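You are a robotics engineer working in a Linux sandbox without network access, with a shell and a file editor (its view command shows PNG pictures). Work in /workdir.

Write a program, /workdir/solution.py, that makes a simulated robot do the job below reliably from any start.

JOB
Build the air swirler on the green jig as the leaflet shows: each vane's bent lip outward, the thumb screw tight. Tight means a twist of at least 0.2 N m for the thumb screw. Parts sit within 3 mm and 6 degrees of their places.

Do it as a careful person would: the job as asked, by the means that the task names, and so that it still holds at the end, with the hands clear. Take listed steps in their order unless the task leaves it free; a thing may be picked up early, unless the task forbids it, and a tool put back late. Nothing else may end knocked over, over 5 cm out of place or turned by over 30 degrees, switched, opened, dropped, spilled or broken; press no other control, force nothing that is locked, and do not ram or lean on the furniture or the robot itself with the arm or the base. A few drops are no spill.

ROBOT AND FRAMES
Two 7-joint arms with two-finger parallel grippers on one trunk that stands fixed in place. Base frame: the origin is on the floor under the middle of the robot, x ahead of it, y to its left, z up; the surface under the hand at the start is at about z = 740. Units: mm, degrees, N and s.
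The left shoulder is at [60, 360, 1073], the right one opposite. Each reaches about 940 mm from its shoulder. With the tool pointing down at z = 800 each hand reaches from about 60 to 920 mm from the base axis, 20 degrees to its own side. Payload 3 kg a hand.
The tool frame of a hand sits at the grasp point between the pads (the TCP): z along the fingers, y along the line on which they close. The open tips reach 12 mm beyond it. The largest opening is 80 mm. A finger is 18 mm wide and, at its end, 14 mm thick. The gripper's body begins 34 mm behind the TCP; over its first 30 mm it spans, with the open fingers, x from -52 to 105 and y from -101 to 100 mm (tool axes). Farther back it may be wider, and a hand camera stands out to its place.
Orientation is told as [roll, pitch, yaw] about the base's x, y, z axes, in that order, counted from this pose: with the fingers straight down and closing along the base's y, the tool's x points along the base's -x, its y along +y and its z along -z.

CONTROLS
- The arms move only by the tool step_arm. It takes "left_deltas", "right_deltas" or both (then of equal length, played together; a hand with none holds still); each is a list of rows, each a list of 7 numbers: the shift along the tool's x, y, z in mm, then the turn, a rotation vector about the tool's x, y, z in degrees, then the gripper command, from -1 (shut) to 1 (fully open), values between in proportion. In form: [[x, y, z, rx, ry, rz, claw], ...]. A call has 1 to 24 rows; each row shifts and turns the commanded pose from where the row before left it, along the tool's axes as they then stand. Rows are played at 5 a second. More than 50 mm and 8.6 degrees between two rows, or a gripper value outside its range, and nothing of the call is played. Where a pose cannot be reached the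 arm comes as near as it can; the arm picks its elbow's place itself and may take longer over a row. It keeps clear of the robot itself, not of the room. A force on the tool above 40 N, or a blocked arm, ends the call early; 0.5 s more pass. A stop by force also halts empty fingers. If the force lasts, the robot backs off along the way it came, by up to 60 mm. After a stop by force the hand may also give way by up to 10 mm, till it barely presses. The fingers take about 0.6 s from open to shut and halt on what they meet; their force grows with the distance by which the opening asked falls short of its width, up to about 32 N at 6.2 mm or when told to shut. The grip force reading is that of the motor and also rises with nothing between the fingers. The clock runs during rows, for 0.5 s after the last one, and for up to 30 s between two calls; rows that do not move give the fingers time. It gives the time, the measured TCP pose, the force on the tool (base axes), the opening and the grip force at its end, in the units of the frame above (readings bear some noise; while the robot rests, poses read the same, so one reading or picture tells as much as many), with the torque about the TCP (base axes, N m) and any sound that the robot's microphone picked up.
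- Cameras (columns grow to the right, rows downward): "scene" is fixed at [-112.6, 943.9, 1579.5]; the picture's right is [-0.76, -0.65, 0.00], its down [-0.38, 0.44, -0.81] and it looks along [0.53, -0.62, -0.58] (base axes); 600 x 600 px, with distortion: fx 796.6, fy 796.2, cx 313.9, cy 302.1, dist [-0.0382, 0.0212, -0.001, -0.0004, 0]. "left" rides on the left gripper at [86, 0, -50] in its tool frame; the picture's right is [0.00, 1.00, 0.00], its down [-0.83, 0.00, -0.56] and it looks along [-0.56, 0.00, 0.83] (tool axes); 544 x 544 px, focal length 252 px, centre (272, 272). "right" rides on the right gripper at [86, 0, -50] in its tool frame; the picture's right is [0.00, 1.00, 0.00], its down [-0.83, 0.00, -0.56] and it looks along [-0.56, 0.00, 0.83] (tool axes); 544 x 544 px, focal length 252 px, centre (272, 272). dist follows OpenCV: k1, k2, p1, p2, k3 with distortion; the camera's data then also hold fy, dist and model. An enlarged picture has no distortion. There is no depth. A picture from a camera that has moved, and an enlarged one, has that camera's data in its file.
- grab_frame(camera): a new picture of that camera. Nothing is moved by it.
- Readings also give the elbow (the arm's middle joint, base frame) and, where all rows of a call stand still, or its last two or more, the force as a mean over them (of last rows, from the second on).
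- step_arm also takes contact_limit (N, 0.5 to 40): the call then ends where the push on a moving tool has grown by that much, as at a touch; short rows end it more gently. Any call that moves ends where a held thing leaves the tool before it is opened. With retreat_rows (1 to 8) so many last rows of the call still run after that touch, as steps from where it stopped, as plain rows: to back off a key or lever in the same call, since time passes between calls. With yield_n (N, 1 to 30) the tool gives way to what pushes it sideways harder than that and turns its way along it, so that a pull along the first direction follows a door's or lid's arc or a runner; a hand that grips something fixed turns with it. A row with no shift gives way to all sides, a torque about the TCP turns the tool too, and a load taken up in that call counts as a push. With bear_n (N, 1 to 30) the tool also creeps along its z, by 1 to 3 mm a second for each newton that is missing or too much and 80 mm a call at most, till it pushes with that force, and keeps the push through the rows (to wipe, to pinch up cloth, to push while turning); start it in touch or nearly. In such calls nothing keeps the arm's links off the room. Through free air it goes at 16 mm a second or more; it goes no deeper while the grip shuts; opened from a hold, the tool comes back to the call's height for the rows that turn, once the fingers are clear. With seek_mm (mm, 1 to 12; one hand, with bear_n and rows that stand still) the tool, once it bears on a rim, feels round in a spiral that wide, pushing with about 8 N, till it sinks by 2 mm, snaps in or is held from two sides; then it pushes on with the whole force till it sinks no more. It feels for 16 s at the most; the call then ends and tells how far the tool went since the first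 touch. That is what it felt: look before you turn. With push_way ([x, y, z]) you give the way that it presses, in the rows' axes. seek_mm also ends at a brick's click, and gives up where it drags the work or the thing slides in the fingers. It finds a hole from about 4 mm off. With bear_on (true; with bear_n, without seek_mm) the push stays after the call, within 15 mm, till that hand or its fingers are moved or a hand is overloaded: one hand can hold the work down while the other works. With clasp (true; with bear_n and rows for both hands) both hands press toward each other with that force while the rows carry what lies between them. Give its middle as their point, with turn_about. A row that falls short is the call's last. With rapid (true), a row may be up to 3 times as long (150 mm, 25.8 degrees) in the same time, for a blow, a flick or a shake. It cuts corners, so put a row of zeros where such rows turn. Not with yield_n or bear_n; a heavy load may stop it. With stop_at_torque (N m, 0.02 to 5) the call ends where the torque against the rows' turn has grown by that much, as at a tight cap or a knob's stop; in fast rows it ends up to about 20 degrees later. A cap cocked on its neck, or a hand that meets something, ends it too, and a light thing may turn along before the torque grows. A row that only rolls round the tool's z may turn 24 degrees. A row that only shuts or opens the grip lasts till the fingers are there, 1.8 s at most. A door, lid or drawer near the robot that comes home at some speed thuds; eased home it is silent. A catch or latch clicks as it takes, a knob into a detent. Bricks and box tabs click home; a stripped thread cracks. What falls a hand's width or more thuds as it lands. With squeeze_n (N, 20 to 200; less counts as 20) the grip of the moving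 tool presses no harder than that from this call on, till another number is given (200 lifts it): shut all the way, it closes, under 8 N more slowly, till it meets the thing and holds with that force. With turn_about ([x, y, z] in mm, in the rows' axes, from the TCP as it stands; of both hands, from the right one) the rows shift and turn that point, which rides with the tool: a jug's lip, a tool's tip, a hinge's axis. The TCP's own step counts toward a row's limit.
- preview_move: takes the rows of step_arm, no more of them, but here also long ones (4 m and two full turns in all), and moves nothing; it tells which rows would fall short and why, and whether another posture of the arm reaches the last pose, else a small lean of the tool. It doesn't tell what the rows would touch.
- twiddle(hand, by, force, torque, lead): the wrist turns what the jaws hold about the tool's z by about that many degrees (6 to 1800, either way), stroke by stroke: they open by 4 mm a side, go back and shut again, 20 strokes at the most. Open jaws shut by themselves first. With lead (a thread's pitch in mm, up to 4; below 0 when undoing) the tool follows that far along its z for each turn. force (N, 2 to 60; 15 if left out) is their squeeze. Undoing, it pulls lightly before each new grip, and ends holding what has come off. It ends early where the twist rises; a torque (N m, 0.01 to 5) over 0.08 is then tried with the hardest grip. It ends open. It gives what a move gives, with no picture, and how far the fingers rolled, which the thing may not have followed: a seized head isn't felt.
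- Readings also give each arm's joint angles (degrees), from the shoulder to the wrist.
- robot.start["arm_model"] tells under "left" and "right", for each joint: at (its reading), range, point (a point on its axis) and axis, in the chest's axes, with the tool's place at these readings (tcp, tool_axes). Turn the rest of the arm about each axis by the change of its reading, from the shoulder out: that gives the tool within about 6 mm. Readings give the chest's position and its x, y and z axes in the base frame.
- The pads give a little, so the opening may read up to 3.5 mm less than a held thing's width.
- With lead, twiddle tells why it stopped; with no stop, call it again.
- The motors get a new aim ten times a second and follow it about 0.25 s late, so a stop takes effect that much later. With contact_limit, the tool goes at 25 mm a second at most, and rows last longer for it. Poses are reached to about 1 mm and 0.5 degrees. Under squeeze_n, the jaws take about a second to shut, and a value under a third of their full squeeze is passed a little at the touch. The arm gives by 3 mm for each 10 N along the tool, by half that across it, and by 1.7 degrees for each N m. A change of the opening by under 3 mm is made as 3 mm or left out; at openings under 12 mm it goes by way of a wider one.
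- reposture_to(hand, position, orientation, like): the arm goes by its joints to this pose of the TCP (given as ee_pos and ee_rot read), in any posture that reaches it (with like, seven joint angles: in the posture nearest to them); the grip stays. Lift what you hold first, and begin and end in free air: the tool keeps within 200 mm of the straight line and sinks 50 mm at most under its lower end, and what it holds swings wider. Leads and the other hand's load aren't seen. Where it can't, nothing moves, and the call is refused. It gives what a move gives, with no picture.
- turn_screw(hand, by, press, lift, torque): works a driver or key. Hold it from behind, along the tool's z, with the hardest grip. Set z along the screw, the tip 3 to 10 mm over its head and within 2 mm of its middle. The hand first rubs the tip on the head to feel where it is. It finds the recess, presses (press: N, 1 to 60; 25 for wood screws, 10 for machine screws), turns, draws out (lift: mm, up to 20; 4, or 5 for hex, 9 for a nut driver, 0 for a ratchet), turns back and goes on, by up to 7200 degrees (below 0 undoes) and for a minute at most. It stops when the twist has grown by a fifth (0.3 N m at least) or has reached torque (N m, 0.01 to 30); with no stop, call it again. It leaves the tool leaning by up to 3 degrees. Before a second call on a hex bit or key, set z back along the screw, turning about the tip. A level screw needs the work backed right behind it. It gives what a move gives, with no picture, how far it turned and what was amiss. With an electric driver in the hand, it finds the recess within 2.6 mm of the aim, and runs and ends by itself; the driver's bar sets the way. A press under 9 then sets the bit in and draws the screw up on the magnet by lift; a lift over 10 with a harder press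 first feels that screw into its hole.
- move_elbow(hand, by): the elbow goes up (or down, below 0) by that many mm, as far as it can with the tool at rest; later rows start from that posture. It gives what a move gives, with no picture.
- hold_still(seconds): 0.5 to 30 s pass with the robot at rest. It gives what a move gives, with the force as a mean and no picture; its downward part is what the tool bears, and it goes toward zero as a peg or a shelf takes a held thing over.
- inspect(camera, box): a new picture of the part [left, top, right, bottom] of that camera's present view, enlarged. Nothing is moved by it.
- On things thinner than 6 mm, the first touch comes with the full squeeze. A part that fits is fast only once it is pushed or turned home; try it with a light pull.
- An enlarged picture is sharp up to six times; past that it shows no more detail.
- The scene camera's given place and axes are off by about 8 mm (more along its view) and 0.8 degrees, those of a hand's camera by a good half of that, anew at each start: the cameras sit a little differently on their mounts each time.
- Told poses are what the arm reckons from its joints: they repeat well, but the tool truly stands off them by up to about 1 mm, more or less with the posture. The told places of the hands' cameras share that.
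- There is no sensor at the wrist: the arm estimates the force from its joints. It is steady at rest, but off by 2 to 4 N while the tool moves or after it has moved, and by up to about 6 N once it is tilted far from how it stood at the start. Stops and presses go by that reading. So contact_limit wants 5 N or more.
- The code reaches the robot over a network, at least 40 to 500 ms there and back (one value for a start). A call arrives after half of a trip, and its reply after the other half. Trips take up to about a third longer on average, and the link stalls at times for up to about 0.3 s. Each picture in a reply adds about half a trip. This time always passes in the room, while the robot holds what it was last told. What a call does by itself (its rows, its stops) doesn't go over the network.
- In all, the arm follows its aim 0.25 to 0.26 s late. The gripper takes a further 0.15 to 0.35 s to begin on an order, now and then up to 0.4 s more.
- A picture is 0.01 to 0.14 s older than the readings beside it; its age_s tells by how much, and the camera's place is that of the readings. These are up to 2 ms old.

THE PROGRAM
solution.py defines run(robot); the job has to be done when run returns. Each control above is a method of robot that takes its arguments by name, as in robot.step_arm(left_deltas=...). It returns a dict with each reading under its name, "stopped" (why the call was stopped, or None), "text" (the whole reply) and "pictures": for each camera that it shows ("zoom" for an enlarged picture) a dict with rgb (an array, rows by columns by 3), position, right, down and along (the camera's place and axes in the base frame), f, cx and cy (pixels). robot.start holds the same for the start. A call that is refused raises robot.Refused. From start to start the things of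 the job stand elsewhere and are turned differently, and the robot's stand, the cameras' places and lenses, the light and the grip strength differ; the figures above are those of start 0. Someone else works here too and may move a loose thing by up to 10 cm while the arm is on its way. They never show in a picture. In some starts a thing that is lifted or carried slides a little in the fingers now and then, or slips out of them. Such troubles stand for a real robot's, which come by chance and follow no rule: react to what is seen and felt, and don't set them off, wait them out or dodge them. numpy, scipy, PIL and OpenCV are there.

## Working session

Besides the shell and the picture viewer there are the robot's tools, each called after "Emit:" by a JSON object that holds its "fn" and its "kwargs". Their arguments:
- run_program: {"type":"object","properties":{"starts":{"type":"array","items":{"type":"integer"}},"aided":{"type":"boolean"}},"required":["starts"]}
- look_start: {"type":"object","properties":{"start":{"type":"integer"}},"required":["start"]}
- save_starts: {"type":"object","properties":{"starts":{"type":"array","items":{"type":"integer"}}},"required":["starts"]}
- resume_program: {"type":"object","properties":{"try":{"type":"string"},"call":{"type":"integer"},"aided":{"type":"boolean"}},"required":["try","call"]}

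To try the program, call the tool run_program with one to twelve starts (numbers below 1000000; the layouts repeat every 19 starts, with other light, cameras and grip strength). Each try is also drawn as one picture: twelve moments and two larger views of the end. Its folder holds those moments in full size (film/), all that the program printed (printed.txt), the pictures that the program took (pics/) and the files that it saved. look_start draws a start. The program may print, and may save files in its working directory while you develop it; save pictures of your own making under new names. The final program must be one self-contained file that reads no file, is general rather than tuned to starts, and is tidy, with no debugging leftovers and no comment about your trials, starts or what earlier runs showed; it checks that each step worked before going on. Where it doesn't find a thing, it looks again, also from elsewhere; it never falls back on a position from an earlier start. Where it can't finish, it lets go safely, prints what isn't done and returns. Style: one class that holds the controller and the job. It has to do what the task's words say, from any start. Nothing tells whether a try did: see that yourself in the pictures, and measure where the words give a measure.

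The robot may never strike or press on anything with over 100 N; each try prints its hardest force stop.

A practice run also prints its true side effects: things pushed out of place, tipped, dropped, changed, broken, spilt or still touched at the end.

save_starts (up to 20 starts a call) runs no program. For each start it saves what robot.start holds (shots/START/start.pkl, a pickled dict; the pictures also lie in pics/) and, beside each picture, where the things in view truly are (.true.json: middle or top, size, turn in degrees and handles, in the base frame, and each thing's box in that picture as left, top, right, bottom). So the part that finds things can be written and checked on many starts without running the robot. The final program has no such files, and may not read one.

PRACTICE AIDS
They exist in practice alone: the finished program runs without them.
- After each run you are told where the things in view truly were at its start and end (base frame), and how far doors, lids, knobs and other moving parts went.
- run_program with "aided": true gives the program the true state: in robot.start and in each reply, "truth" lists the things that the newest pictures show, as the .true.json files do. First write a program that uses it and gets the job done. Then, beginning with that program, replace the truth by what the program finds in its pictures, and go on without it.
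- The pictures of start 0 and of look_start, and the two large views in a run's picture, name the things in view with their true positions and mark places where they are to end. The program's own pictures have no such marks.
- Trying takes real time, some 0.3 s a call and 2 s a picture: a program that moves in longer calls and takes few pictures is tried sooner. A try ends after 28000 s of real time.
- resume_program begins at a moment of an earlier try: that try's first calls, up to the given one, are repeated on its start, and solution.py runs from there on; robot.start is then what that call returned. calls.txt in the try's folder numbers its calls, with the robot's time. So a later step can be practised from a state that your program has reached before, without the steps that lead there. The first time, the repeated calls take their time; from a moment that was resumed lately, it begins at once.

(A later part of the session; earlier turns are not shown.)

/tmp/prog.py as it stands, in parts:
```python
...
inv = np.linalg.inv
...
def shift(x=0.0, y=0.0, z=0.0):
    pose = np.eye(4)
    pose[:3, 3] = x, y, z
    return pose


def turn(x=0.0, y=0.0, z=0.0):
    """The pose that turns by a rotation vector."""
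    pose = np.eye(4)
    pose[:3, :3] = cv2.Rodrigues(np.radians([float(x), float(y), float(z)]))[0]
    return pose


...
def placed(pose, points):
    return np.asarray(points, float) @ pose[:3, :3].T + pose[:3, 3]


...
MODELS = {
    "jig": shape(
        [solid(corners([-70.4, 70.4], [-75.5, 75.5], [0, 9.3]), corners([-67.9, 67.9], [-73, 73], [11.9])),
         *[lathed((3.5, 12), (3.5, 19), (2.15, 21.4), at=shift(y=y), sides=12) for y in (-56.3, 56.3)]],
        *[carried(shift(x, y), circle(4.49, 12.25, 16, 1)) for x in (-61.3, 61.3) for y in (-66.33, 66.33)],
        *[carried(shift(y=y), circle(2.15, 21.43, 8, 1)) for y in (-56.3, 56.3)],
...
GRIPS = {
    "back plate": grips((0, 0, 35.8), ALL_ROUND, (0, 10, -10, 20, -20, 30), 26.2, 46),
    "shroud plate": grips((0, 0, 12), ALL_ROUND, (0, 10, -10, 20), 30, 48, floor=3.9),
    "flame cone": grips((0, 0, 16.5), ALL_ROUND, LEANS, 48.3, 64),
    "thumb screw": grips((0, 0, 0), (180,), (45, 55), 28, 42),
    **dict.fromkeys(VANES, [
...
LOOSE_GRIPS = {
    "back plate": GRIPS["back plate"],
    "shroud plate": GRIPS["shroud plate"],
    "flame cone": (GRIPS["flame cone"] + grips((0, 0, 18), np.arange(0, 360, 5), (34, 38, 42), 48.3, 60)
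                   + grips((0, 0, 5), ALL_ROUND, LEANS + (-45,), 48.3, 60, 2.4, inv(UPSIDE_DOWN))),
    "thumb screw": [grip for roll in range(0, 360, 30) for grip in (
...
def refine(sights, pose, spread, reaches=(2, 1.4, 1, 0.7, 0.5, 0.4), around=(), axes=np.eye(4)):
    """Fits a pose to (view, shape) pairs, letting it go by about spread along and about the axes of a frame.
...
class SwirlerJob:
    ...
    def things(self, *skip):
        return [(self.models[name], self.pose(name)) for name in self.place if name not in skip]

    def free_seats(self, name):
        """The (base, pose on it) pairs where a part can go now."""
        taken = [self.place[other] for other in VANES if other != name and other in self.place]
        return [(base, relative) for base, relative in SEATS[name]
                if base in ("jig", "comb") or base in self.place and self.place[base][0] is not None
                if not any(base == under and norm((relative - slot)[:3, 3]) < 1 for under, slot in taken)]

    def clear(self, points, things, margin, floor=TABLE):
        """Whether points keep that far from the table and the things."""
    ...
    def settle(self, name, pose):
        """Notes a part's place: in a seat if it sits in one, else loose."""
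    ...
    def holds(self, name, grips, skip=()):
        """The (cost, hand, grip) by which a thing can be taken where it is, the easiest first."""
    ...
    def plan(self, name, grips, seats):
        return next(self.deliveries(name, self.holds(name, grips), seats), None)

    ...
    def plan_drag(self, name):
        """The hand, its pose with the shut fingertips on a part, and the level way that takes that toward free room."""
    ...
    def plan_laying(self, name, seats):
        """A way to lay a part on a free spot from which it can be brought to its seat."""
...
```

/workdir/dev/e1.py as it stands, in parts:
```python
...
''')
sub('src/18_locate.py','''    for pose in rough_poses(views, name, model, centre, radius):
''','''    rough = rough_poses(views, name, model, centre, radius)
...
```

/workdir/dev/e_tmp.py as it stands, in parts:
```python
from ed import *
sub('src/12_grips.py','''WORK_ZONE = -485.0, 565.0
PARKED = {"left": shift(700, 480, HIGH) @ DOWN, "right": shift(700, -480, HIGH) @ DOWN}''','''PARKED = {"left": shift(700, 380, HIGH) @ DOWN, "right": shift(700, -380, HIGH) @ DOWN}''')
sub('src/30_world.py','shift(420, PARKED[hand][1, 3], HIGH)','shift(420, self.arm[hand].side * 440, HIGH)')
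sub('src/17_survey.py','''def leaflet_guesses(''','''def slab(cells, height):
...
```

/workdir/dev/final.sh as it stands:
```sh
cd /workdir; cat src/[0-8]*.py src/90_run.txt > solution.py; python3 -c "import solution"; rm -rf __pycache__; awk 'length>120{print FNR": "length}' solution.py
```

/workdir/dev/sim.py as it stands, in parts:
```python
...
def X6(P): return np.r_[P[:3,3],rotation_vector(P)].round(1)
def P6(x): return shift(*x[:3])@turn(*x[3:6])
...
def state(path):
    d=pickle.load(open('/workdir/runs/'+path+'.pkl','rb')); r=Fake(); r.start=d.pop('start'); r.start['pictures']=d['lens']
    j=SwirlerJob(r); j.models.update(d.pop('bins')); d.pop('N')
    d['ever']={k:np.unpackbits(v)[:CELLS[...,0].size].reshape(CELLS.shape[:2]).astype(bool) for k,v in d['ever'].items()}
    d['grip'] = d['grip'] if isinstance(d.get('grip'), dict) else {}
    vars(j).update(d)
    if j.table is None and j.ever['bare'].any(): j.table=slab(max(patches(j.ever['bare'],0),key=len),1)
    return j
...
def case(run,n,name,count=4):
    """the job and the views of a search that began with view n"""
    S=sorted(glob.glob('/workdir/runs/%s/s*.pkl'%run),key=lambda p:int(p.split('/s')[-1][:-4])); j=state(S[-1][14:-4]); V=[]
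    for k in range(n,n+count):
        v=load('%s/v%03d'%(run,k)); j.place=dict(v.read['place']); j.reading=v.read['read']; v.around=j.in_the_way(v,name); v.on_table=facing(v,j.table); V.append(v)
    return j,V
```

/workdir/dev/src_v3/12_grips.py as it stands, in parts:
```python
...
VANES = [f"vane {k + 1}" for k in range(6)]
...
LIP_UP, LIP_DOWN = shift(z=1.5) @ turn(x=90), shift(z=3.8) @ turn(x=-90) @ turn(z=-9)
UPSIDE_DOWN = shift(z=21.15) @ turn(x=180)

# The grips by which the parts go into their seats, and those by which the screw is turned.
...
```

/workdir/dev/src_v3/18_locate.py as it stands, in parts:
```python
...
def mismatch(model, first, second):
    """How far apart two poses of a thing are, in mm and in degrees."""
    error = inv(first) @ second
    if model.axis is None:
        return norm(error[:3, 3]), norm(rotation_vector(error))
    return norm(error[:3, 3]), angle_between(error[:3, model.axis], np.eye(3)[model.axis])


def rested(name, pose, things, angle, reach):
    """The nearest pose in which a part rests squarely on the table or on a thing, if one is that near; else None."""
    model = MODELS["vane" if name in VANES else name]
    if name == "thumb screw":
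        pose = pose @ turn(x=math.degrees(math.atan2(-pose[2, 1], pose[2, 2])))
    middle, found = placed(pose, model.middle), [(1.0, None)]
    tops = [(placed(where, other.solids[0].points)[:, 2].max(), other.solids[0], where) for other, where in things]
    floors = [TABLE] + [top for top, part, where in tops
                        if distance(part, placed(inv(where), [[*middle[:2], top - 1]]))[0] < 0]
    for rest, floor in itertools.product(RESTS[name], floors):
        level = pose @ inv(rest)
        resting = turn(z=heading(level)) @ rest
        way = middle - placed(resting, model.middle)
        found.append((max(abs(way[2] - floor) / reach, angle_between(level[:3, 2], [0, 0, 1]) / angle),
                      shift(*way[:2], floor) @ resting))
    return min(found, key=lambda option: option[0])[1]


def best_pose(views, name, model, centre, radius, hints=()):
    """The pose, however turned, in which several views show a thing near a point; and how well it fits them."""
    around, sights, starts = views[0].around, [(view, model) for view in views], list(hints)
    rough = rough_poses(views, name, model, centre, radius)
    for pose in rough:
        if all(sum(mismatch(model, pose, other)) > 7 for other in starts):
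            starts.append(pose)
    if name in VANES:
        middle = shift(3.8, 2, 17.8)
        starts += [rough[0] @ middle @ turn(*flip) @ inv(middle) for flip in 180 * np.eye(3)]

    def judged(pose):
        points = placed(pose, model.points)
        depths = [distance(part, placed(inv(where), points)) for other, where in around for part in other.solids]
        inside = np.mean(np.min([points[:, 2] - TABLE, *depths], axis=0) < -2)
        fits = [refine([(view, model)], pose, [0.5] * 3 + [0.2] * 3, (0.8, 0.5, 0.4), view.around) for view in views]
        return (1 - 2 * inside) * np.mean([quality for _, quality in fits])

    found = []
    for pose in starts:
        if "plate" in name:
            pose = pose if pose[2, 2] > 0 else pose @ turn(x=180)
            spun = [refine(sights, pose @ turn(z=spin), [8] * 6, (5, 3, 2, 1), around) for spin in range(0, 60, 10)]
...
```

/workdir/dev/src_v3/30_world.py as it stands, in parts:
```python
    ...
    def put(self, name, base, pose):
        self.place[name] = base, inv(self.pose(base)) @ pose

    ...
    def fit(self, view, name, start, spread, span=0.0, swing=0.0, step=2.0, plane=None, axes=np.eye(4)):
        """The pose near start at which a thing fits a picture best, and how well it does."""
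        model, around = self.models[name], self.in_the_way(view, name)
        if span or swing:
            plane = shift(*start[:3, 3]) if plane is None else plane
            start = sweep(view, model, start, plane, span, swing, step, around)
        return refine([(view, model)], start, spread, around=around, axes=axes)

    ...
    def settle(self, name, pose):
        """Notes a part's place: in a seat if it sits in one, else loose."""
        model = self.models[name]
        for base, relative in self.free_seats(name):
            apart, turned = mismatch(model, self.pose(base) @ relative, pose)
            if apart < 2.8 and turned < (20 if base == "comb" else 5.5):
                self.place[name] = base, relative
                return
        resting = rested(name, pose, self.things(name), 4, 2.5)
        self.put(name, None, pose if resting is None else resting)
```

```bash
cd /workdir; cat src/15_vision.py; cat src/17_survey.py | head -60; grep -n "def shape" -A25 src/05_shapes.py
```

```text
# -------------------------------------------------------------------- fitting shapes to pictures

def project(view, points):
    local = placed(inv(view.camera), points)
    return local[..., :2] / np.maximum(local[..., 2:], 5.0) * view.f + view.centre


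def sampled(image, pixels):
    return cv2.remap(image, pixels.astype("f4"), None, cv2.INTER_LINEAR).reshape(*pixels.shape[:2], -1)


def seen_edges(view, model, pose, around=()):
    """The edge samples of a shape that neither it nor the (shape, pose) pairs around it hide, in the base frame."""
    eye = view.camera[:3, 3]
    own_eye = placed(inv(pose), eye)
    edges = model.marks if model.outline is None else np.vstack([model.marks, outline_edges(model, own_eye)])
    lifted = edges[:, :3] + 0.6 * unit(own_eye - edges[:, :3])
    edges = carried(pose, edges[~crosses(model.solids, lifted, own_eye, -0.05)])
    pixels = project(view, edges[:, :3])
    edges = edges[np.all((pixels > 3) & (pixels < len(view.rgb) - 4), axis=1)]
    edges = edges[norm(np.cross(edges[:, 3:6], unit(edges[:, :3] - eye)), axis=1) > 0.25]
    for other, where in around:
        edges = edges[~crosses(other.solids, placed(inv(where), edges[:, :3]), placed(inv(where), eye), 0.6)]
    return edges


def pictured(view, edges):
    """Each edge sample's pixel, the way across the edge there, and whether it gets brighter (1) that way."""
    pixels = project(view, edges[:, :3])
    across = unit(project(view, edges[:, :3] + 0.2 * edges[:, 3:6]) - pixels) @ np.array([[0, 1], [-1, 0]])
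    brighter = project(view, edges[:, :3] + 0.2 * unit(edges[:, 6:])) - pixels
    return pixels, across, np.sign(np.sum(brighter * across, axis=1).round(6))


def contrast(view, tint, blur, pixels, across, side):
    """The height of the step in the picture at pixels (tries by samples), counted the way that it should go."""
    blur = 1.25 ** round(math.log(max(blur, 1.25), 1.25))
    if (tint, blur) not in view.cache:
        image = view.rgb.astype("f4")
        if tint == "warm":
            image = 70 * np.log((image[..., 1:2] + 8) / (image[..., ::2] + 8))
        image = cv2.GaussianBlur(image, (0, 0), blur) * np.float32(math.hypot(blur, 1.2) * 2.5 / 8)
        view.cache[tint, blur] = cv2.Sobel(image, -1, 1, 0), cv2.Sobel(image, -1, 0, 1)
    steps = sum(sampled(slope, pixels) * across[:, [axis]] for axis, slope in enumerate(view.cache[tint, blur]))
    if tint == "warm":
        return (side[:, None] * steps).max(-1)
    return np.where(side == 0, np.sqrt(np.mean(steps ** 2, -1)), side * steps.mean(-1))


def pixel_size(view, points):
    return np.median(placed(inv(view.camera), points)[:, 2]) / view.f


def agreement(view, model, edges, moves, step):
    """How well edge samples lie on edges of the picture after each of the moves, from -1 to 1."""
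    _, across, side = pictured(view, edges)
    blur = 0.4 * step / pixel_size(view, edges[:, :3])
    steps = contrast(view, model.tint, blur, project(view, edges[:, :3] + moves[:, None]), across, side)
    return np.mean(steps / (np.abs(steps) + 15), axis=1)


def sweep(view, model, pose, plane, span, swing, step, around=()):
    """The best of the poses that are shifted along the plane's x and y and turned about its z."""
    grid = step * np.arange(-math.ceil(span / step), math.ceil(span / step) + 1)
    moves = corners(grid, grid, [0]) @ plane[:3, :3].T
    turns = math.ceil(math.radians(swing) * model.radius / step)
    best, best_score = pose, -1.0
    for angle in np.linspace(-swing, swing, 2 * turns + 1) if turns else [0]:
        turned = plane @ turn(z=angle) @ inv(plane) @ pose
        edges = seen_edges(view, model, turned, around)
        if len(edges) >= 12:
            scores = agreement(view, model, edges, moves, step)
            if scores.max() > best_score:
                best, best_score = shift(*moves[scores.argmax()]) @ turned, scores.max()
    return best


def match_edges(view, model, edges, reach):
    """For each sample: whether the picture has an edge within reach, and the normal of the plane that holds it."""
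    pixels, across, side = pictured(view, edges)
    reach = max(reach / pixel_size(view, edges[:, :3]), 2.5)
    offsets = np.linspace(-1.2 * reach, 1.2 * reach, 33)
    steps = contrast(view, model.tint, reach / 7, pixels + offsets[:, None, None] * across, across, side)
    peak = (steps[1:-1] >= steps[:-2]) & (steps[1:-1] >= steps[2:]) & (steps[1:-1] > 6)
    weighed = np.sqrt(np.abs(steps[1:-1])) * np.exp(-0.5 * (offsets[1:-1, None] / reach) ** 2)
    best = np.where(peak, weighed, 0).argmax(0)
    before, top, after = [steps[best + i, np.arange(len(edges))] for i in range(3)]
    fraction = np.clip(0.5 * (before - after) / np.minimum(before - 2 * top + after, -1e-6), -1, 1)
    found = pixels + (offsets[best + 1] + fraction * (offsets[1] - offsets[0]))[:, None] * across
    depth = -np.sum(across * (found - view.centre), axis=1) / view.f
    return peak.any(0), unit(np.column_stack([across, depth])) @ view.camera[:3, :3].T


def refine(sights, pose, spread, reaches=(2, 1.4, 1, 0.7, 0.5, 0.4), around=(), axes=np.eye(4)):
    """Fits a pose to (view, shape) pairs, letting it go by about spread along and about the axes of a frame.

    Gives the pose and the share of the edge samples that then lie on edges of the pictures.
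    """
    scaled = np.kron(np.eye(2), axes[:3, :3].T @ pose[:3, :3]) / np.reshape(spread, (6, 1))
    start, change, weight, hits = pose, np.zeros(6), scaled.T @ scaled, np.zeros(0, bool)
    axis = sights[0][1].axis
    if axis is not None:
        weight[3 + axis, 3 + axis] += 1e4
    for reach in reaches:
        matrix, pull, hits = weight, -weight @ change, np.zeros(0, bool)
        for view, model in sights:
            edges = seen_edges(view, model, pose, around)
            if len(edges) < 12:
                continue
            found, normals = match_edges(view, model, edges, reach)
            misses = np.sum(normals * (edges[:, :3] - view.camera[:3, 3]), axis=1)
            normals = normals @ pose[:3, :3]
            slopes = np.hstack([normals, np.radians(np.cross(placed(inv(pose), edges[:, :3]), normals))])
            pixel = pixel_size(view, edges[:, :3])
            trust = found / (1 + (misses / max(reach / 2, pixel)) ** 2) ** 2 / max(0.3, reach / 3, pixel) ** 2
            matrix = matrix + slopes.T @ (slopes * trust[:, None])
            pull = pull - slopes.T @ (trust * misses)
            hits = np.r_[hits, found & (np.abs(misses) < max(0.3, pixel))]
        change = change + np.linalg.solve(matrix, pull)
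        pose = start @ shift(*change[:3]) @ turn(*change[3:])
    return pose, hits.sum() / max(len(hits), 30)


def fit_held_screw(view, start, around):
    """The pose of the screw between the pads, however it has swung there, and how well that fits.

    The hand's camera looks along the way that it swings, so it is the rims of head and collar that show it.
    """
    model, reaches = MODELS["held screw"], (1.4, 1, 0.7, 0.5, 0.4)
    pose, quality = refine([(view, model)], start, [0.5, 0.5, 0.2, 0.3, 0.3, 0.3], reaches, around, view.tool)
    plane, found = shift(*(start - view.tool)[:3, 3]) @ view.tool @ turn(x=90), [(pose, quality + 0.1)]
    for angle in range(-90, 91, 6):
        swung = sweep(view, model, plane @ turn(z=angle) @ inv(plane) @ start, plane, 12, 0, 1, around)
        found.append(refine([(view, model)], swung, [3, 1, 3, 1, 8, 1], reaches + (0.4,), around, view.tool))
    return max(found, key=lambda fit: fit[1])


def find_mount(views):
    """Where a hand's camera sits in the tool frame, from its pictures of the fingers; and how well that fits."""
    sights = [(SimpleNamespace(**{**vars(view), "camera": np.eye(4)}), finger_marks(view.opening)) for view in views]
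    across = np.arange(-10, 10.1, 1.0)
    moves = corners(across, across, np.arange(-26, 26.1, 2.0))
    scores = sum(agreement(view, model, model.marks, moves, 1.0) for view, model in sights)
    pose, quality = refine(sights, shift(*moves[scores.argmax()]), [4, 4, 8, 0.4, 0.4, 0.4],
                           (1.2, 1, 0.8, 0.6, 0.4, 0.3, 0.3))
    return MOUNT @ inv(pose), quality


# -------------------------------------------------------------------- searching the table

CELL = 2.0
CELLS = corners(np.arange(260, 1120, CELL), np.arange(-660, 800, CELL), [TABLE + 6]).reshape(430, -1, 3)


def colours(rgb, seen=True):
    """Masks of the kinds of colour in an image, told against the table's."""
    red, green, blue = np.log(rgb + 8).transpose(2, 0, 1)
    redness, warmth = red - green, green - blue
    table = seen & (redness > 0.16) & (warmth < 0.45)
    if table.sum() > 500:
        redness, warmth = redness - np.median(redness[table]), warmth - np.median(warmth[table])
    kinds = {"blue": warmth < -0.5, "green": (redness < -0.6) & (warmth > -0.1),
             "orange": (redness > 0.15) & (warmth > 0.22), "yellow": (redness < 0.3) & (warmth > 0.45),
             "grey": (redness < -0.15) & (redness > -0.6) & (np.abs(warmth) < 0.4),
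             "bare": (np.abs(redness) < 0.15) & (np.abs(warmth) < 0.2)}
    return {kind: mask & seen for kind, mask in kinds.items()}


def colour_map(view):
    """The kinds of colour that the cells of the table have in a wide picture."""
    pixels = project(view, CELLS)
    size = len(view.rgb)
    seen = np.all((pixels > 1) & (pixels < [size - 2, 0.62 * size]), axis=-1)
    return colours(sampled(cv2.GaussianBlur(view.rgb.astype("f4"), (0, 0), 0.8), pixels), seen)


def share_in(mask, region):
    """For each cell, the share of a region about it that the mask fills."""
    return cv2.filter2D(mask.astype("f4"), -1, region / region.sum(), borderType=cv2.BORDER_CONSTANT)


def blots(mask, ground, length, width=None, yaws=(0,), least=0.5):
    """Poses where a disc or an oblong of that size fills the mask with ground about it, the best first."""
    half = math.ceil((length * 0.75 + 24) / CELL)
    offsets = CELL * corners(*[np.arange(-half, half + 1)] * 2, [0])
    scores = []
    for yaw in yaws:
        local = placed(turn(z=-yaw), offsets).reshape(2 * half + 1, -1, 3)[..., :2]
        out = (np.abs(local) - [length / 2, width / 2]).max(-1) if width else norm(local, axis=-1) - length / 2
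        scores.append(share_in(mask, out < -1) * share_in(ground, (out > 6) & (out < 22)))
    best, which = np.max(scores, axis=0), np.argmax(scores, axis=0)
    found = []
    while best.max() > least and len(found) < 3:
        cell = np.unravel_index(best.argmax(), best.shape)
        found.append(shift(*CELLS[cell][:2], TABLE) @ turn(z=yaws[which[cell]]))
        best[norm(CELLS - CELLS[cell], axis=-1) < max(40, 0.6 * length)] = 0
    return found


def patches(mask, least_area):
    """The cells of each connected part of a mask that is at least that large."""
    labels, count = ndimage.label(ndimage.binary_opening(mask, iterations=3))
    sizes = np.bincount(labels.ravel()) * CELL ** 2
    return [CELLS[labels == k] for k in range(1, count + 1) if sizes[k] >= least_area]


112:def shape(solids, *marks, tint="light", outline=None, axis=None, grain=6.0):
113-    """A thing's solids and the edges that show on it.
114-
115-    Its outline counts too if that is told as brighter (1) or either (0); a round thing has an axis.
116-    """
117-    points = skin(solids, grain)
118-    middle = (points.min(0) + points.max(0)) / 2
119-    return SimpleNamespace(solids=solids, marks=np.vstack([np.zeros((0, 9)), *marks]), tint=tint, outline=outline,
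120-                           axis=axis, points=points, middle=middle, radius=norm(points - middle, axis=1).max())
121-
122-
123-def crosses(solids, starts, ends, slack=0.0):
124-    """Which of the straight lines pass through one of the solids, grown by slack."""
125-    hit = np.zeros(len(starts), bool)
126-    for part in solids:
127-        depth = starts @ part.planes[:, :3].T + part.planes[:, 3] - slack
128-        rate = (ends - starts) @ part.planes[:, :3].T
129-        share = -depth / np.where(np.abs(rate) < 1e-9, 1e-9, rate)
130-        enter = np.where(rate < -1e-9, share, 0).max(1)
131-        leave = np.where(rate >= -1e-9, share, 1).min(1)
132-        hit |= np.maximum(enter, 0) < np.minimum(leave, 1)
133-    return hit
134-
135-
136-def outline_edges(model, eye):
137-    """Edge samples along the outline of a shape as it is seen from a point."""
```

```bash
cd /workdir; for r in 039_start153 039_start161 043_start160 038_start160; do echo == $r; grep -nE "locate|best_pose|settle|Setback|drop|DROP" runs/$r/log.txt | cut -c1-200 | head -30; done
```

```text
== 039_start153
121:  223 c118 > locate thumb screw
124:  253 c135 < locate None cpu 9.3
146:  268 c140 > locate thumb screw
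149:  302 c158 < locate None cpu 9.0
== 039_start161
76:   91 c59 > locate thumb screw
79:  120 c76 < locate None cpu 8.9
== 043_start160
5:  488 c227 > locate flame cone
8:  520 c244 < locate None cpu 10.4
9:  520 c244 > locate thumb screw
17:  643 c302 < locate None cpu 38.0
55:  709 c330 > locate thumb screw
58:  742 c347 < locate None cpu 11.4
73:  764 c353 > locate thumb screw
76:  796 c370 < locate None cpu 10.7
91:  819 c376 > locate thumb screw
94:  853 c393 < locate None cpu 12.3
109:  875 c399 > locate thumb screw
112:  908 c416 < locate None cpu 12.3
127:  931 c422 > locate thumb screw
130:  962 c439 < locate None cpu 10.3
145:  985 c445 > locate thumb screw
148: 1017 c462 < locate None cpu 10.9
166: 1043 c473 > locate thumb screw
169: 1077 c490 < locate None cpu 10.2
== 038_start160
262:  442 c237 > locate thumb screw
265:  479 c256 < locate None cpu 11.5
```

```bash
cd /workdir; grep -lE "locate thumb screw" runs/*/log.txt | while read f; do echo -n "$(dirname $f | cut -d/ -f2):$(grep -c '> locate thumb screw' $f) "; done; echo; sed -n 118,160p runs/039_start153/log.txt | cut -c1-220; ls runs/039_start153 | head -80 | tr '\n' ' '
```

```text
025_start67:20 025_start74:2 025_start75:17 025_start79:1 026_start81:2 026_start84:1 026_start90:1 026_start94:1 026_start98:1 026_start99:3 028_start77:1 029_start111:2 031_start112:1 031_start113:2 031_start114:2 031_start115:1 031_start116:5 031_start117:1 031_start119:3 031_start120:3 038_start160:1 039_start153:2 039_start156:1 039_start161:1 040_start124:7 040_start152:7 040_start155:7 040_start158:7 040_start162:7 040_start163:7 041_start155:1 043_start160:8 
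RuntimeError: the thumb screw slipped out of the fingers

  221 c117 > clear_hands
  223 c118 > locate thumb screw
  237 c127   best v37 thumb screw q0.67 [744.9  67.4 767.5] 754.8 69.3 755.6 62.4 -82.6 120.7
  253 c135   best v41 thumb screw q0.49 [743.7  73.3 766.9] 754.1 69.6 756.0 28.5 -92.0 99.0
  253 c135 < locate None cpu 9.3
  253 c135 > clear_hands
  253 c135 > plan_laying thumb screw [24]
  253 c135 < plan_laying (left grip<2 -3 0 h-143 l90> None <500 90 754 h-45 l90>) cpu 0.2
  253 c135 > take left thumb screw grip<2 -3 0 h-143 l90>
  266 c139   fit v45 thumb screw q0.33 d 2.3 1.7 -0.6 -1.4 1.3 -0.3 <751 71 756 h159 l81>
  266 c139 > lose thumb screw
  266 c139 ! take RuntimeError('the thumb screw is not where it was')
  266 c139 ERR Traceback (most recent call last):
  File "solution.py", line 2093, in run
    hand, grip, _, pose = j.plan_laying(name, seats); j.take(hand, name, grip); j.lay(hand, name, pose); continue
                                                      ~~~~~~^^^^^^^^^^^^^^^^^^
  File "solution.py", line 2009, in g
    try: r = f(self, *a, **k)
             ~^^^^^^^^^^^^^^^
  File "solution.py", line 1437, in take
    seen = self.look_before_taking(hand, name)
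  File "solution.py", line 1414, in look_before_taking
    raise RuntimeError(f"the {name} is not where it was")
RuntimeError: the thumb screw is not where it was

  266 c139 > clear_hands
  268 c140 > locate thumb screw
  286 c150   best v46 thumb screw q0.64 [748.5  72.8 769.6] 754.1 69.4 755.6 4.5 -106.6 32.3
  302 c158   best v50 thumb screw q0.50 [747.7  73.3 770.3] 753.5 69.9 756.3 4.1 -107.2 32.7
  302 c158 < locate None cpu 9.0
  302 c158 > clear_hands
  302 c158 > plan_laying thumb screw [24]
  302 c158 ERR Traceback (most recent call last):
  File "solution.py", line 2093, in run
    hand, grip, _, pose = j.plan_laying(name, seats); j.take(hand, name, grip); j.lay(hand, name, pose); continue
    ^^^^^^^^^^^^^^^^^^^
TypeError: cannot unpack non-iterable NoneType object

  302 c158 > clear_hands
  302 c158 > plan_laying thumb screw [24]
  302 c158 ERR Traceback (most recent call last):
calls.txt film film.png log.txt pics printed.txt s105.pkl s106.pkl s118.pkl s135.pkl s140.pkl s158.pkl s46.pkl s67.pkl s86.pkl solution.py v001.jpg v001.pkl v002.jpg v002.pkl v003.jpg v003.pkl v004.jpg v004.pkl v005.jpg v005.pkl v006.jpg v006.pkl v007.jpg v007.pkl v008.jpg v008.pkl v009.jpg v009.pkl v010.jpg v010.pkl v011.jpg v011.pkl v012.jpg v012.pkl v013.jpg v013.pkl v014.jpg v014.pkl v015.jpg v015.pkl v016.jpg v016.pkl v017.jpg v017.pkl v018.jpg v018.pkl v019.jpg v019.pkl v020.jpg v020.pkl v021.jpg v021.pkl v022.jpg v022.pkl v023.jpg v023.pkl v024.jpg v024.pkl v025.jpg v025.pkl v026.jpg v026.pkl v027.jpg v027.pkl v028.jpg v028.pkl v029.jpg v029.pkl v030.jpg v030.pkl v031.jpg v031.pkl v032.jpg v032.pkl 
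```

```bash
cd /workdir; cat dev/build.sh; ls dev; sed -n 1,80p dev/harness*.py 2>/dev/null | head -120
```

```text
cd /workdir; cat src/[0-8]*.py dev/harness.py > solution.py; if [ -n "$1" ]; then echo "RESUME = '/workdir/runs/$1.pkl'" >> solution.py; else echo "RESUME = None" >> solution.py; fi; python3 -c "compile(open('solution.py').read(),'s','exec')"
ba.py
ba3.pkl
base.py
build.sh
c1.py
c2.py
c3.py
c4.py
c5.py
c6.py
c7.py
c8.py
cand0.pkl
cand1.pkl
cases.pkl
chk125.png
collect.py
core.py
e1.py
e2.py
e3.py
e4.py
e_tmp.py
ed.py
ev.png
ev032.png
exp.py
f0.py
f1.py
f2.py
f3.py
f4.py
f5.py
f6.py
f7.py
f8.py
final.sh
g1.py
g2.py
g3.py
g4.py
g5.py
g6.py
g7.py
h1.py
h2.py
harness.py
hov.pkl
jigs.py
l1.py
l2.py
l3.py
l4.py
l5.py
l6.py
l7.py
m1.py
m2.py
m3.py
m4.py
m5.py
mk.sh
patch_old.txt
piv.pkl
pivots.py
pivots2.py
r160.py
s1.py
s10.py
s11.py
s12.py
s13.py
s14.py
s15.py
s16.py
s17.py
s2.py
s3.py
s4.py
s5.py
s6.py
s7.py
s8.py
s9.py
sim.py
src_v1
src_v2
src_v3
sum.sh
t1.py
t2.py
t3.py
t4.py
t5.py
tile.py
util.py


import pickle, time, traceback
np.set_printoptions(suppress=True, linewidth=200)
LOG = open('log.txt', 'w'); N = [0]; CALLS = [0]; JOB = [None]; LIMIT = [2600]; TAG = ['']
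class Halt(BaseException): pass
def X6(P): return ' '.join('%.1f' % a for a in np.r_[P[:3, 3], rotation_vector(P)])
def log(*a): print('%5.0f c%d' % (JOB[0].reading.get('time_s', 0), CALLS[0]), *a, file=LOG, flush=True)
def brief(a):
    if isinstance(a, np.ndarray) and a.shape == (4, 4): return '<%.0f %.0f %.0f h%.0f l%.0f>' % (*a[:3, 3], heading(a), min(lean(a), 180 - lean(a)))
    if isinstance(a, np.ndarray): return str(a.round(1)) if a.size < 8 else '[..]'
    if isinstance(a, SimpleNamespace): return 'grip' + brief(a.pose) if hasattr(a, 'dip') else 'view'
    if isinstance(a, (tuple, list)): return '(' + ' '.join(map(brief, a)) + ')' if len(a) < 7 else '[%d]' % len(a)
    return str(a)
def dump(j):
    d = {k: v for k, v in vars(j).items() if k not in ('robot', 'reading', 'models')}
    d['bins'] = {k: m for k, m in j.models.items() if k.startswith('bin')}; d['ever'] = {k: np.packbits(v) for k, v in j.ever.items()}
    d['lens'] = {h: {**j.lens[h], 'rgb': np.zeros((544, 1))} for h in HANDS}; d['N'] = N[0]
    d['start'] = {k: v for k, v in j.robot.start.items() if k not in ('pictures', 'truth')}
    pickle.dump(d, open('s%d.pkl' % CALLS[0], 'wb'))
def restore(robot, path):
    d = pickle.load(open(path, 'rb')); robot.start['pictures'] = d['lens']
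    for k, v in d.pop('start').items(): robot.start.setdefault(k, v)
    j = SwirlerJob(robot); j.models.update(d.pop('bins')); N[0] = d.pop('N'); CALLS[0] = int(path.split('/s')[-1][:-4])
    d['ever'] = {k: np.unpackbits(v)[:CELLS[..., 0].size].reshape(CELLS.shape[:2]).astype(bool) for k, v in d['ever'].items()}
    d['checked'] |= {'comb'} if path < '/workdir/runs/028' else set(); d['grip'] = d['grip'] if isinstance(d.get('grip'), dict) else {}
    vars(j).update(d)
    if j.table is None and j.ever['bare'].any(): j.table = slab(max(patches(j.ever['bare'], 0), key=len), 1)
    return j
def wrap(name):
    f = getattr(SwirlerJob, name)
    def g(self, *a, **k):
        if name == 'next_step':
            if self.reading['time_s'] > LIMIT[0]: raise Halt('time')
            dump(self)
            try: return f(self)
            except Exception as e:
                log('SETBACK', e if isinstance(e, RuntimeError) else traceback.format_exc())
                if not isinstance(e, RuntimeError): print('ODD', repr(e))
                raise
        log('>', name, *map(brief, a)); t = time.process_time()
        try: r = f(self, *a, **k)
        except Exception as e: log('!', name, repr(e)); raise
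        t = time.process_time() - t
        if r is not None or t > 8: log('<', name, brief(r), 'cpu %.1f' % t)
        return r
    setattr(SwirlerJob, name, g)
for _n in 'next_step calibrate survey find_comb take seat lower bring plan_laying locate hand_over show lay set_aside move_away make_room fetch_early unseat_vane check_vanes lose tighten drag clear_hands'.split():
    if hasattr(SwirlerJob, _n): wrap(_n)
_call = SwirlerJob.call; DROP = [0, 1]; RNG = [None]; TRAVEL = [0]
_travel = SwirlerJob.follow_route
def travel(self, *a, **k):
    TRAVEL[0] += 1
    try: return _travel(self, *a, **k)
    finally: TRAVEL[0] -= 1
SwirlerJob.follow_route = travel
_best = best_pose
def best_pose(views, name, model, *a):
    pose, q = _best(views, name, model, *a); log('  best v%d' % views[0].n, name, 'q%.2f' % q, brief(placed(pose, model.middle)), X6(pose))
    for view in views: paint(view, model, pose, view.around, q)
    return pose, q
def paint(view, model, pose, around, q):
    for p in project(view, seen_edges(view, model, pose, around)[:, :3]): cv2.circle(view.drawn, tuple(np.round(p * 16).astype(int).tolist()), 12, (0, 255, 0) if q > .5 else (255, 0, 255), -1, cv2.LINE_AA, 4)
    cv2.imwrite('v%03d.jpg' % view.n, view.drawn[..., ::-1])
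def call(self, control, **k):
    h = 'left' if 'left_deltas' in k else 'right'
    if DROP[0] and control == 'step_arm' and len(k) == 1 and self.on(h) and TRAVEL[0] and len(k[h + '_deltas']) > 6 and RNG[0].random() < DROP[0] * (1 if self.on(h)[0] in VANES else DROP[1]) * (0.3 if self.grip[h].dip else 1):
        rows = k[h + '_deltas']; n = RNG[0].integers(0, len(rows) - 2); wide = min(1., (self.grip[h].width + 14) / 40 - 1)
        rows = rows[:n] + [r[:6] + [wide] for r in rows[n:n + 2]] + [[0] * 6 + [wide]]
        _call(self, control, **{h + '_deltas': rows[:24]}); r = _call(self, control, **{h + '_deltas': [[0] * 6 + [-1.]] * 3}); CALLS[0] += 2
        log('DROPPED', self.on(h)[0], brief(self.tool(h))); return {**r, 'stopped': 'dropped'}
    if self.reading['time_s'] > LIMIT[0] + 150: raise Halt('time')
    r = _call(self, control, **k); CALLS[0] += 1
    if control == 'reposture_to': log('  joints', r[k['hand'] + '_joint angles'])
    if r.get('stopped') or 'out of reach' in r['text'] or 'bear_n' in k or control not in ('step_arm', 'inspect', 'grab_frame'):
        log('  call', control, str(r.get('stopped'))[:90], '|', ' '.join(l for l in r['text'].split('\n') if not l.startswith(('left_', 'right_', 'chest', 'time_s', 'left joints allow', 'right joints allow', 'stopped')))[:300])
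    if 'contact_limit' in k and len(next(v for n, v in k.items() if 'deltas' in n)) > 6:
        h = 'left' if 'left_deltas' in k else 'right'; log('  eased', brief(self.tool(h)[:3, 3]), 'F', self.force(h), 'open', self.opening(h))
    if control == 'step_arm' and self.claw[h] == -1 and not np.any(np.abs(np.array(k[h + '_deltas'])[:, :6]) > 1e-6) and len(k) == 1: log('  shut', h, self.opening(h))
    return r
```

```bash
cd /workdir/dev; cat > s18.py <<'EOF'
from sim import *
name='thumb screw'; model=MODELS[name]
for n in (37,41,46,50):
    j,V=case('039_start153',n,name)
    sights=[(v,model) for v in V]; around=V[0].around
    def judged(pose,model):
        fits = [refine([(view, model)], pose, [0.5] * 3 + [0.2] * 3, (0.8, 0.5, 0.4), view.around) for view in V]
        return np.mean([q for _,q in fits])
    out=[]
    t=time.time()
    for yaw in range(0,360,45):
      for tilt in (0,18.7):
        P=shift(754,69.5,755)@turn(z=yaw)@turn(y=tilt)
        P,q=refine(sights,P,[4,4,4,8,8,8],(3,2.5,2,1.4,1,.7,.5,.4),around)
        out.append((judged(P,model),judged(P,MODELS['held screw']),yaw,tilt,P))
    out.sort(key=lambda o:-o[0])
    print(n,time.time()-t)
    for o in out[:3]: print('  %.2f %.2f'%o[:2],o[2:4],o[4][:3,3].round(1),o[4][:3,0].round(2))
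    P=P6([754.1,69.6,756,28.5,-92,99]); print('  wrong',judged(P,model),judged(P,MODELS['held screw']))
EOF
OMP_NUM_THREADS=1 python3 s18.py
```

```text
37 5.039873123168945
  0.75 0.65 (0, 18.7) [754.1  69.4 755.1] [ 0.96  0.   -0.27]
  0.63 0.60 (0, 0) [753.8  69.4 754.6] [ 0.99 -0.01 -0.16]
  0.51 0.49 (180, 0) [754.3  69.3 755.4] [-0.98  0.04  0.18]
  wrong 0.5650901274119899 0.45926393552868516
41 4.929595947265625
  0.75 0.65 (0, 18.7) [753.4  69.6 756.2] [ 0.95 -0.03 -0.31]
  0.45 0.41 (180, 0) [753.1  69.6 756.3] [-0.97  0.05  0.22]
  0.43 0.43 (0, 0) [753.1  69.5 755.9] [ 0.98 -0.01 -0.18]
  wrong 0.4965370591171251 0.34875399562541426
46 4.920431137084961
  0.76 0.65 (0, 18.7) [753.6  69.5 755.7] [ 0.96 -0.01 -0.28]
  0.55 0.54 (0, 0) [753.4  69.5 754.9] [ 0.99 -0.   -0.16]
  0.43 0.39 (315, 18.7) [754.2  69.5 755.6] [ 0.64 -0.69 -0.34]
  wrong 0.609826285039878 0.4568108908067273
50 5.127435922622681
  0.74 0.65 (0, 18.7) [753.4  69.8 756. ] [ 0.95 -0.02 -0.3 ]
  0.47 0.40 (180, 0) [753.5  69.7 755.8] [-0.97  0.06  0.22]
  0.41 0.43 (0, 0) [753.2  69.8 755.8] [ 0.98 -0.03 -0.17]
  wrong 0.4938210927673019 0.36142749947896285
```

```bash
cd /workdir; python3 - <<'EOF'
import re
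p='src/18_locate.py'; s=open(p).read()
s=s.replace('''def rested(name, pose, things, angle, reach):
    """The nearest pose in which a part rests squarely on the table or on a thing, if one is that near; else None."""
    model = MODELS["vane" if name in VANES else name]
    if name == "thumb screw":
        pose = pose @ turn(x=math.degrees(math.atan2(-pose[2, 1], pose[2, 2])))
    middle, found''','''def unrolled(name, pose):
    """The screw's pose, rolled about its axis till its y is level; any other part's pose as it is."""
    return pose @ turn(x=math.degrees(math.atan2(-pose[2, 1], pose[2, 2]))) if name == "thumb screw" else pose


def rested(name, pose, things, angle, reach):
    """The nearest pose in which a part rests squarely on the table or on a thing, if one is that near; else None."""
    model, pose = MODELS["vane" if name in VANES else name], unrolled(name, pose)
    middle, found''')
s=s.replace('''        starts += [rough[0] @ middle @ turn(*flip) @ inv(middle) for flip in 180 * np.eye(3)]
''','''        starts += [rough[0] @ middle @ turn(*flip) @ inv(middle) for flip in 180 * np.eye(3)]
    if name == "thumb screw":
        tipped = [shift(*rough[0][:3, 3]) @ turn(z=yaw) @ ON_TIP for yaw in range(0, 360, 20)]
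        fits = [refine(sights, pose, [4, 4, 4, 8, 8, 8], (3, 2, 1.4, 1, 0.7), around) for pose in tipped]
        starts.append(max(fits, key=lambda fit: fit[1])[0])
''')
open(p,'w').write(s)
p='src/12_grips.py'; s=open(p).read()
s=s.replace('UPSIDE_DOWN = shift(z=21.15) @ turn(x=180)\n','UPSIDE_DOWN, ON_TIP = shift(z=21.15) @ turn(x=180), turn(y=18.7)\n')
open(p,'w').write(s)
p='src/30_world.py'; s=open(p).read()
s=s.replace('self.put(name, None, pose if resting is None else resting)','self.put(name, None, unrolled(name, pose) if resting is None else resting)')
open(p,'w').write(s)
EOF
cd dev; cat > s19.py <<'EOF'
from sim import *
name='thumb screw'; model=MODELS[name]
cases=[]
for f in sorted(glob.glob('/workdir/runs/*/log.txt')):
    run=f.split('/')[-2]
    if run<'029': continue
    L=re.findall(r'best v(\d+) thumb screw q([\d.]+) \[([^\]]*)\] (.*)',open(f).read())
    for n,q,mid,x in L:
        if float(q)>0.3: cases.append((run,int(n),float(q),np.array(mid.split(),float),np.array(x.split(),float)))
half=int(sys.argv[1]); seen=set(); 
cases=[c for c in cases if not ((c[0],tuple((c[3]/8).round())) in seen or seen.add((c[0],tuple((c[3]/8).round()))))]
print(len(cases))
for run,n,q,mid,x in cases[half::2]:
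    try:
        j,V=case(run,n,name)
        if not all(v.hand==V[0].hand for v in V): V=V[:3]
        P,Q=best_pose(V,name,model,mid,18,[])
    except Exception as e: print(run,n,'ERR',repr(e)[:60]); continue
    old=P6(x); a,b=mismatch(model,old,P)
    print(run,n,'old %.2f new %.2f  d %.1f %.0f'%(q,Q,a,b),P[:3,3].round(1),P[:3,0].round(2),'<<<' if a>2 or b>8 else '',flush=True)
EOF
(OMP_NUM_THREADS=1 timeout 560 python3 s19.py 0 > /tmp/a0.txt &  OMP_NUM_THREADS=1 timeout 560 python3 s19.py 1 > /tmp/a1.txt; wait); cat /tmp/a0.txt /tmp/a1.txt | sort
```

```text
029_start111 63 old 0.51 new 0.70  d 2.4 120 [ 532.4 -120.2  755.9] [ 0.93  0.2  -0.3 ] <<<
029_start111 67 old 0.38 new 0.75  d 2.1 120 [ 532.1 -120.2  756.4] [ 0.93  0.19 -0.31] <<<
029_start111 71 old 0.70 new 0.70  d 0.4 2 [ 532.4 -120.   755.6] [ 0.93  0.2  -0.3 ] 
029_start111 82 old 0.59 new 0.68  d 1.6 4 [456.9 -70.9 756.7] [-0.88  0.37 -0.3 ] 
031_start112 29 old 0.77 new 0.75  d 0.1 1 [526.3  30.8 753.8] [0. 1. 0.] 
031_start113 107 old 0.64 new 0.69  d 0.3 0 [743.2 -54.4 755.1] [-0.94 -0.22 -0.26] 
031_start113 116 old 0.70 new 0.71  d 0.2 0 [494.3  64.9 754.8] [ 0.94  0.15 -0.3 ] 
031_start113 120 old 0.67 new 0.66  d 0.1 0 [493.1  65.4 756.4] [ 0.94  0.15 -0.32] 
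031_start114 54 old 0.40 new 0.66  d 4.4 125 [676.7  59.2 819. ] [ 0.66 -0.67 -0.34] <<<
031_start114 58 old 0.34 new 0.33  d 2.1 98 [680.2  58.1 815.3] [-0.78 -0.63 -0.  ] <<<
031_start114 62 old 0.42 new 0.42  d 1.1 139 [678.6  58.1 816.5] [ 0.81 -0.42 -0.4 ] <<<
031_start114 78 old 0.46 new 0.46  d 0.1 2 [679.8  60.4 815.3] [-0.66 -0.75  0.  ] 
031_start114 86 old 0.35 new 0.29  d 10.2 18 [669.   66.2 815.3] [ 0.71 -0.7  -0.  ] <<<
031_start114 94 old 0.69 new 0.70  d 0.1 0 [688.8  68.2 819.2] [ 0.45 -0.83 -0.34] 
031_start115 95 old 0.49 new 0.53  d 0.7 113 [629.5 -53.4 755.2] [ 0.07 -0.94 -0.34] <<<
031_start115 99 old 0.72 new 0.76  d 0.2 0 [629.2 -52.7 755.9] [ 0.07 -0.95 -0.31] 
031_start116 102 old 0.54 new 0.57  d 2.6 2 [619.1 -31.6 756.2] [ 0.71 -0.71 -0.03] <<<
031_start116 110 old 0.64 new 0.65  d 7.9 11 [601.6 -18.7 748.8] [ 0.01 -0.01  1.  ] <<<
031_start116 114 old 0.84 new 0.84  d 0.0 0 [601.7 -18.7 748.3] [-0.   -0.01  1.  ] 
031_start116 119 old 0.65 new 0.64  d 0.2 0 [615.4 -37.7 753.8] [-0.37 -0.93  0.  ] 
031_start116 123 old 0.65 new 0.68  d 0.0 0 [615.1 -39.  754.7] [-0.38 -0.92  0.06] 
031_start116 138 old 0.64 new 0.65  d 0.1 0 [710.5 -96.3 758. ] [-0.48 -0.78 -0.41] 
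031_start116 91 old 0.76 new 0.76  d 0.1 1 [550.5 -93.6 756. ] [ 0.94 -0.17 -0.28] 
031_start117 26 old 0.69 new 0.68  d 0.1 0 [525.7 -61.5 753.7] [0.01 1.   0.  ] 
031_start119 102 old 0.70 new 0.73  d 0.1 0 [360.8 -59.9 756.3] [ 0.95 -0.01 -0.31] 
031_start119 110 old 0.74 new 0.77  d 0.1 0 [363.  -66.7 757. ] [ 0.94 -0.09 -0.31] 
031_start119 77 old 0.64 new 0.67  d 0.3 3 [576.  -87.6 765.6] [-0.17  0.26  0.95] 
031_start119 81 old 0.69 new 0.71  d 0.2 1 [575.2 -86.1 766.9] [ 0.31 -0.89 -0.32] 
031_start119 86 old 0.35 new 0.34  d 9.7 143 [580.4  13.5 850.7] [ 0.91 -0.29 -0.31] <<<
031_start119 94 old 0.42 new 0.41  d 2.9 111 [582.6   9.9 847.9] [ 0.49  0.87 -0.  ] <<<
031_start120 142 old 0.82 new 0.67  d 0.4 15 [615.3 -22.8 748.2] [-0.11  0.24  0.96] <<<
031_start120 152 old 0.68 new 0.69  d 0.3 1 [470.7 -52.  755.6] [ 0.01  0.95 -0.31] 
031_start120 161 old 0.72 new 0.73  d 0.1 0 [502.6 -47.6 753.8] [-0.22  0.98  0.  ] 
038_start160 52 old 0.64 new 0.66  d 0.1 0 [429.3 -48.6 756.7] [-0.82 -0.43 -0.37] 
039_start153 37 old 0.67 new 0.75  d 0.9 145 [754.1  69.4 755.1] [ 0.96  0.   -0.27] <<<
039_start153 41 old 0.49 new 0.75  d 0.7 149 [753.4  69.6 756.2] [ 0.95 -0.03 -0.31] <<<
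039_start153 46 old 0.64 new 0.76  d 0.5 127 [753.6  69.5 755.7] [ 0.96 -0.01 -0.28] <<<
039_start156 46 old 0.64 new 0.65  d 0.2 0 [489.2  69.2 755.9] [-0.4  -0.88 -0.26] 
039_start161 30 old 0.80 new 0.80  d 0.0 0 [ 580.8 -118.6  755.4] [ 0.95  0.08 -0.3 ] 
040_start124 36 old 0.83 new 0.83  d 0.1 0 [ 527.9 -421.9  753.7] [-0.71  0.7   0.  ] 
040_start124 46 old 0.82 new 0.83  d 0.1 0 [ 537.2 -414.1  753.7] [-0.71  0.7   0.  ] 
040_start152 32 old 0.79 new 0.80  d 0.0 0 [639.8  57.6 765.6] [-0.85 -0.53  0.  ] 
040_start152 42 old 0.66 new 0.66  d 1.3 5 [503.3   0.4 755. ] [-0.04 -1.    0.08] 
040_start152 52 old 0.74 new 0.73  d 0.1 0 [496.4   1.3 753.7] [-0.01 -1.    0.  ] 
040_start155 25 old 0.67 new 0.69  d 0.1 0 [526.8 -60.3 753.7] [-0.01  1.    0.  ] 
040_start155 35 old 0.66 new 0.68  d 0.0 0 [535.4 -60.5 753.7] [-0.  1.  0.] 
040_start155 55 old 0.66 new 0.66  d 0.2 1 [529.2 -60.4 754.9] [-0.03  1.    0.06] 
040_start158 29 old 0.67 new 0.70  d 2.2 1 [ 524.9 -119.7  755.8] [-0.01 -1.    0.01] <<<
040_start158 39 old 0.73 new 0.74  d 0.1 0 [ 534.9 -118.2  753.8] [-0. -1.  0.] 
040_start158 49 old 0.73 new 0.74  d 0.1 1 [ 529.4 -118.9  755.8] [-0.01 -1.    0.01] 
040_start162 31 old 0.75 new 0.75  d 0.2 0 [ 532.6 -417.7  755.3] [-0.71  0.7   0.02] 
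040_start162 41 old 0.73 new 0.73  d 1.8 1 [ 521.8 -428.9  755.3] [-0.7   0.71  0.01] 
040_start162 61 old 0.75 new 0.74  d 0.1 0 [ 536.9 -414.7  753.7] [-0.7   0.71  0.  ] 
040_start162 80 old 0.81 new 0.79  d 1.3 1 [ 445.7 -379.6  753.8] [-1.    0.08  0.  ] 
040_start162 90 old 0.78 new 0.76  d 1.4 2 [ 534.4 -386.8  753.7] [-0.71  0.7   0.  ] 
040_start163 33 old 0.85 new 0.84  d 0.0 0 [501.  -60.2 753.8] [-1.   -0.01  0.  ] 
040_start163 43 old 0.87 new 0.87  d 0.1 0 [500.7 -57.6 753.8] [-1.   -0.01  0.  ] 
040_start163 53 old 0.80 new 0.79  d 0.0 0 [501.2 -68.2 753.8] [-1. -0.  0.] 
040_start163 73 old 0.84 new 0.84  d 0.1 0 [501.  -50.2 753.7] [-1.   -0.01  0.  ] 
041_start155 25 old 0.68 new 0.67  d 0.2 0 [532.9 -60.5 755.7] [-0.01  1.    0.04] 
043_start160 107 old 0.67 new 0.66  d 0.1 0 [770.  -55.3 756.4] [ 0.33 -0.89 -0.31] 
043_start160 115 old 0.60 new 0.61  d 0.2 0 [776.7 -63.2 753.9] [ 0.4  -0.88 -0.24] 
043_start160 131 old 0.74 new 0.73  d 0.0 0 [762.6 -74.  755.7] [ 0.54 -0.78 -0.32] 
043_start160 80 old 0.58 new 0.61  d 0.6 0 [791.7 -49.  757. ] [ 0.03 -0.93 -0.38] 
043_start160 99 old 0.63 new 0.64  d 0.9 2 [780.1 -49.4 754. ] [ 0.23 -0.94 -0.24] 
65
65
```

```bash
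cd /workdir/dev; cat > s20.py <<'EOF'
from sim import *
name='thumb screw'
for run in ('039_start153','039_start161'):
    S=sorted(glob.glob('/workdir/runs/%s/s*.pkl'%run),key=lambda p:int(p.split('/s')[-1][:-4])); j=state(S[-1][14:-4])
    P=j.pose(name); j.settle(name,P); P=j.pose(name); print(run,X6(P),P[:3,0].round(2),len(list(j.holds(name,LOOSE_GRIPS[name]))),len(list(j.holds(name,GRIPS[name]))))
for n in (302,347,370,393,416,439,462,490):
    try: j=state('043_start160/s%d'%n)
    except Exception as e: print(n,e); continue
    P=j.pose(name); j.settle(name,P); P=j.pose(name); print(n,X6(P),P[:3,0].round(2),len(list(j.holds(name,LOOSE_GRIPS[name]))),len(list(j.holds(name,GRIPS[name]))), j.pose('jig')[:2,3].round())
# tilted screw anywhere on the table with the swirler built: can it be brought?
j=state('043_start160/s490'); rng=np.random.default_rng(0); import collections; C=collections.Counter()
for k in range(40):
    while True:
        P=shift(rng.uniform(420,780),rng.uniform(-300,300),755.2)@turn(z=rng.uniform(0,360))@ON_TIP@turn(x=rng.uniform(0,360))
        if j.clear(placed(P,MODELS[name].points),j.things(name),12,0): break
    j.settle(name,P); seats=j.free_seats(name)
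    r='direct' if j.plan(name,GRIPS[name],seats) else 'lay' if j.plan_laying(name,seats) else 'away' if next(j.holds(name,LOOSE_GRIPS[name]),None) else 'drag' if j.plan_drag(name) else 'none'
    C[r]+=1
print(C)
EOF
OMP_NUM_THREADS=1 timeout 560 python3 s20.py
```

```text
039_start153 [753.5  69.9 756.3  81.  -22.1 129.3] [-0.38  0.22  0.9 ] 0 0
039_start161 [ 580.6 -118.7  755.6   -0.8   18.1    5.3] [ 0.95  0.09 -0.31] 90 2
302 [792.8 -48.3 755.3  14.5  14.5 -89.4] [-0.   -0.95 -0.32] 0 0 [650.  70.]
347 [791.4 -48.3 755.2  13.9  14.2 -87.9] [ 0.02 -0.95 -0.31] 0 0 [650.  70.]
370 [779.5 -50.  755.5  11.5  15.2 -73.5] [ 0.26 -0.92 -0.3 ] 0 0 [650.  70.]
393 [770.5 -55.  755.5  10.8  15.9 -67.9] [ 0.35 -0.88 -0.31] 4 0 [650.  70.]
416 [776.  -63.9 755.4   9.7  16.  -61.8] [ 0.44 -0.84 -0.31] 2 0 [650.  70.]
439 [772.2 -66.1 755.1   8.9  16.6 -55.9] [ 0.53 -0.79 -0.31] 1 0 [650.  70.]
462 [762.1 -74.  755.6   8.8  17.3 -53.5] [ 0.56 -0.77 -0.32] 12 1 [650.  70.]
490 [762.2 -74.  755.6   8.9  17.5 -53.2] [ 0.56 -0.76 -0.32] 12 1 [650.  70.]
Counter({'direct': 30, 'lay': 9, 'drag': 1})
```

```bash
cd /workdir; rm -rf dev/src_v4; cp -r src dev/src_v4; sh dev/final.sh; wc -l solution.py; tail -8 solution.py; awk 'length>120' solution.py | wc -l
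```

```text
2009 solution.py
            if hindrance:
                print("While clearing the hands:", hindrance)
        if self.undone():
            print(f"Not done: {', '.join(self.undone())} ({trouble or 'no progress'})")


def run(robot):
    SwirlerJob(robot).build()
0
```

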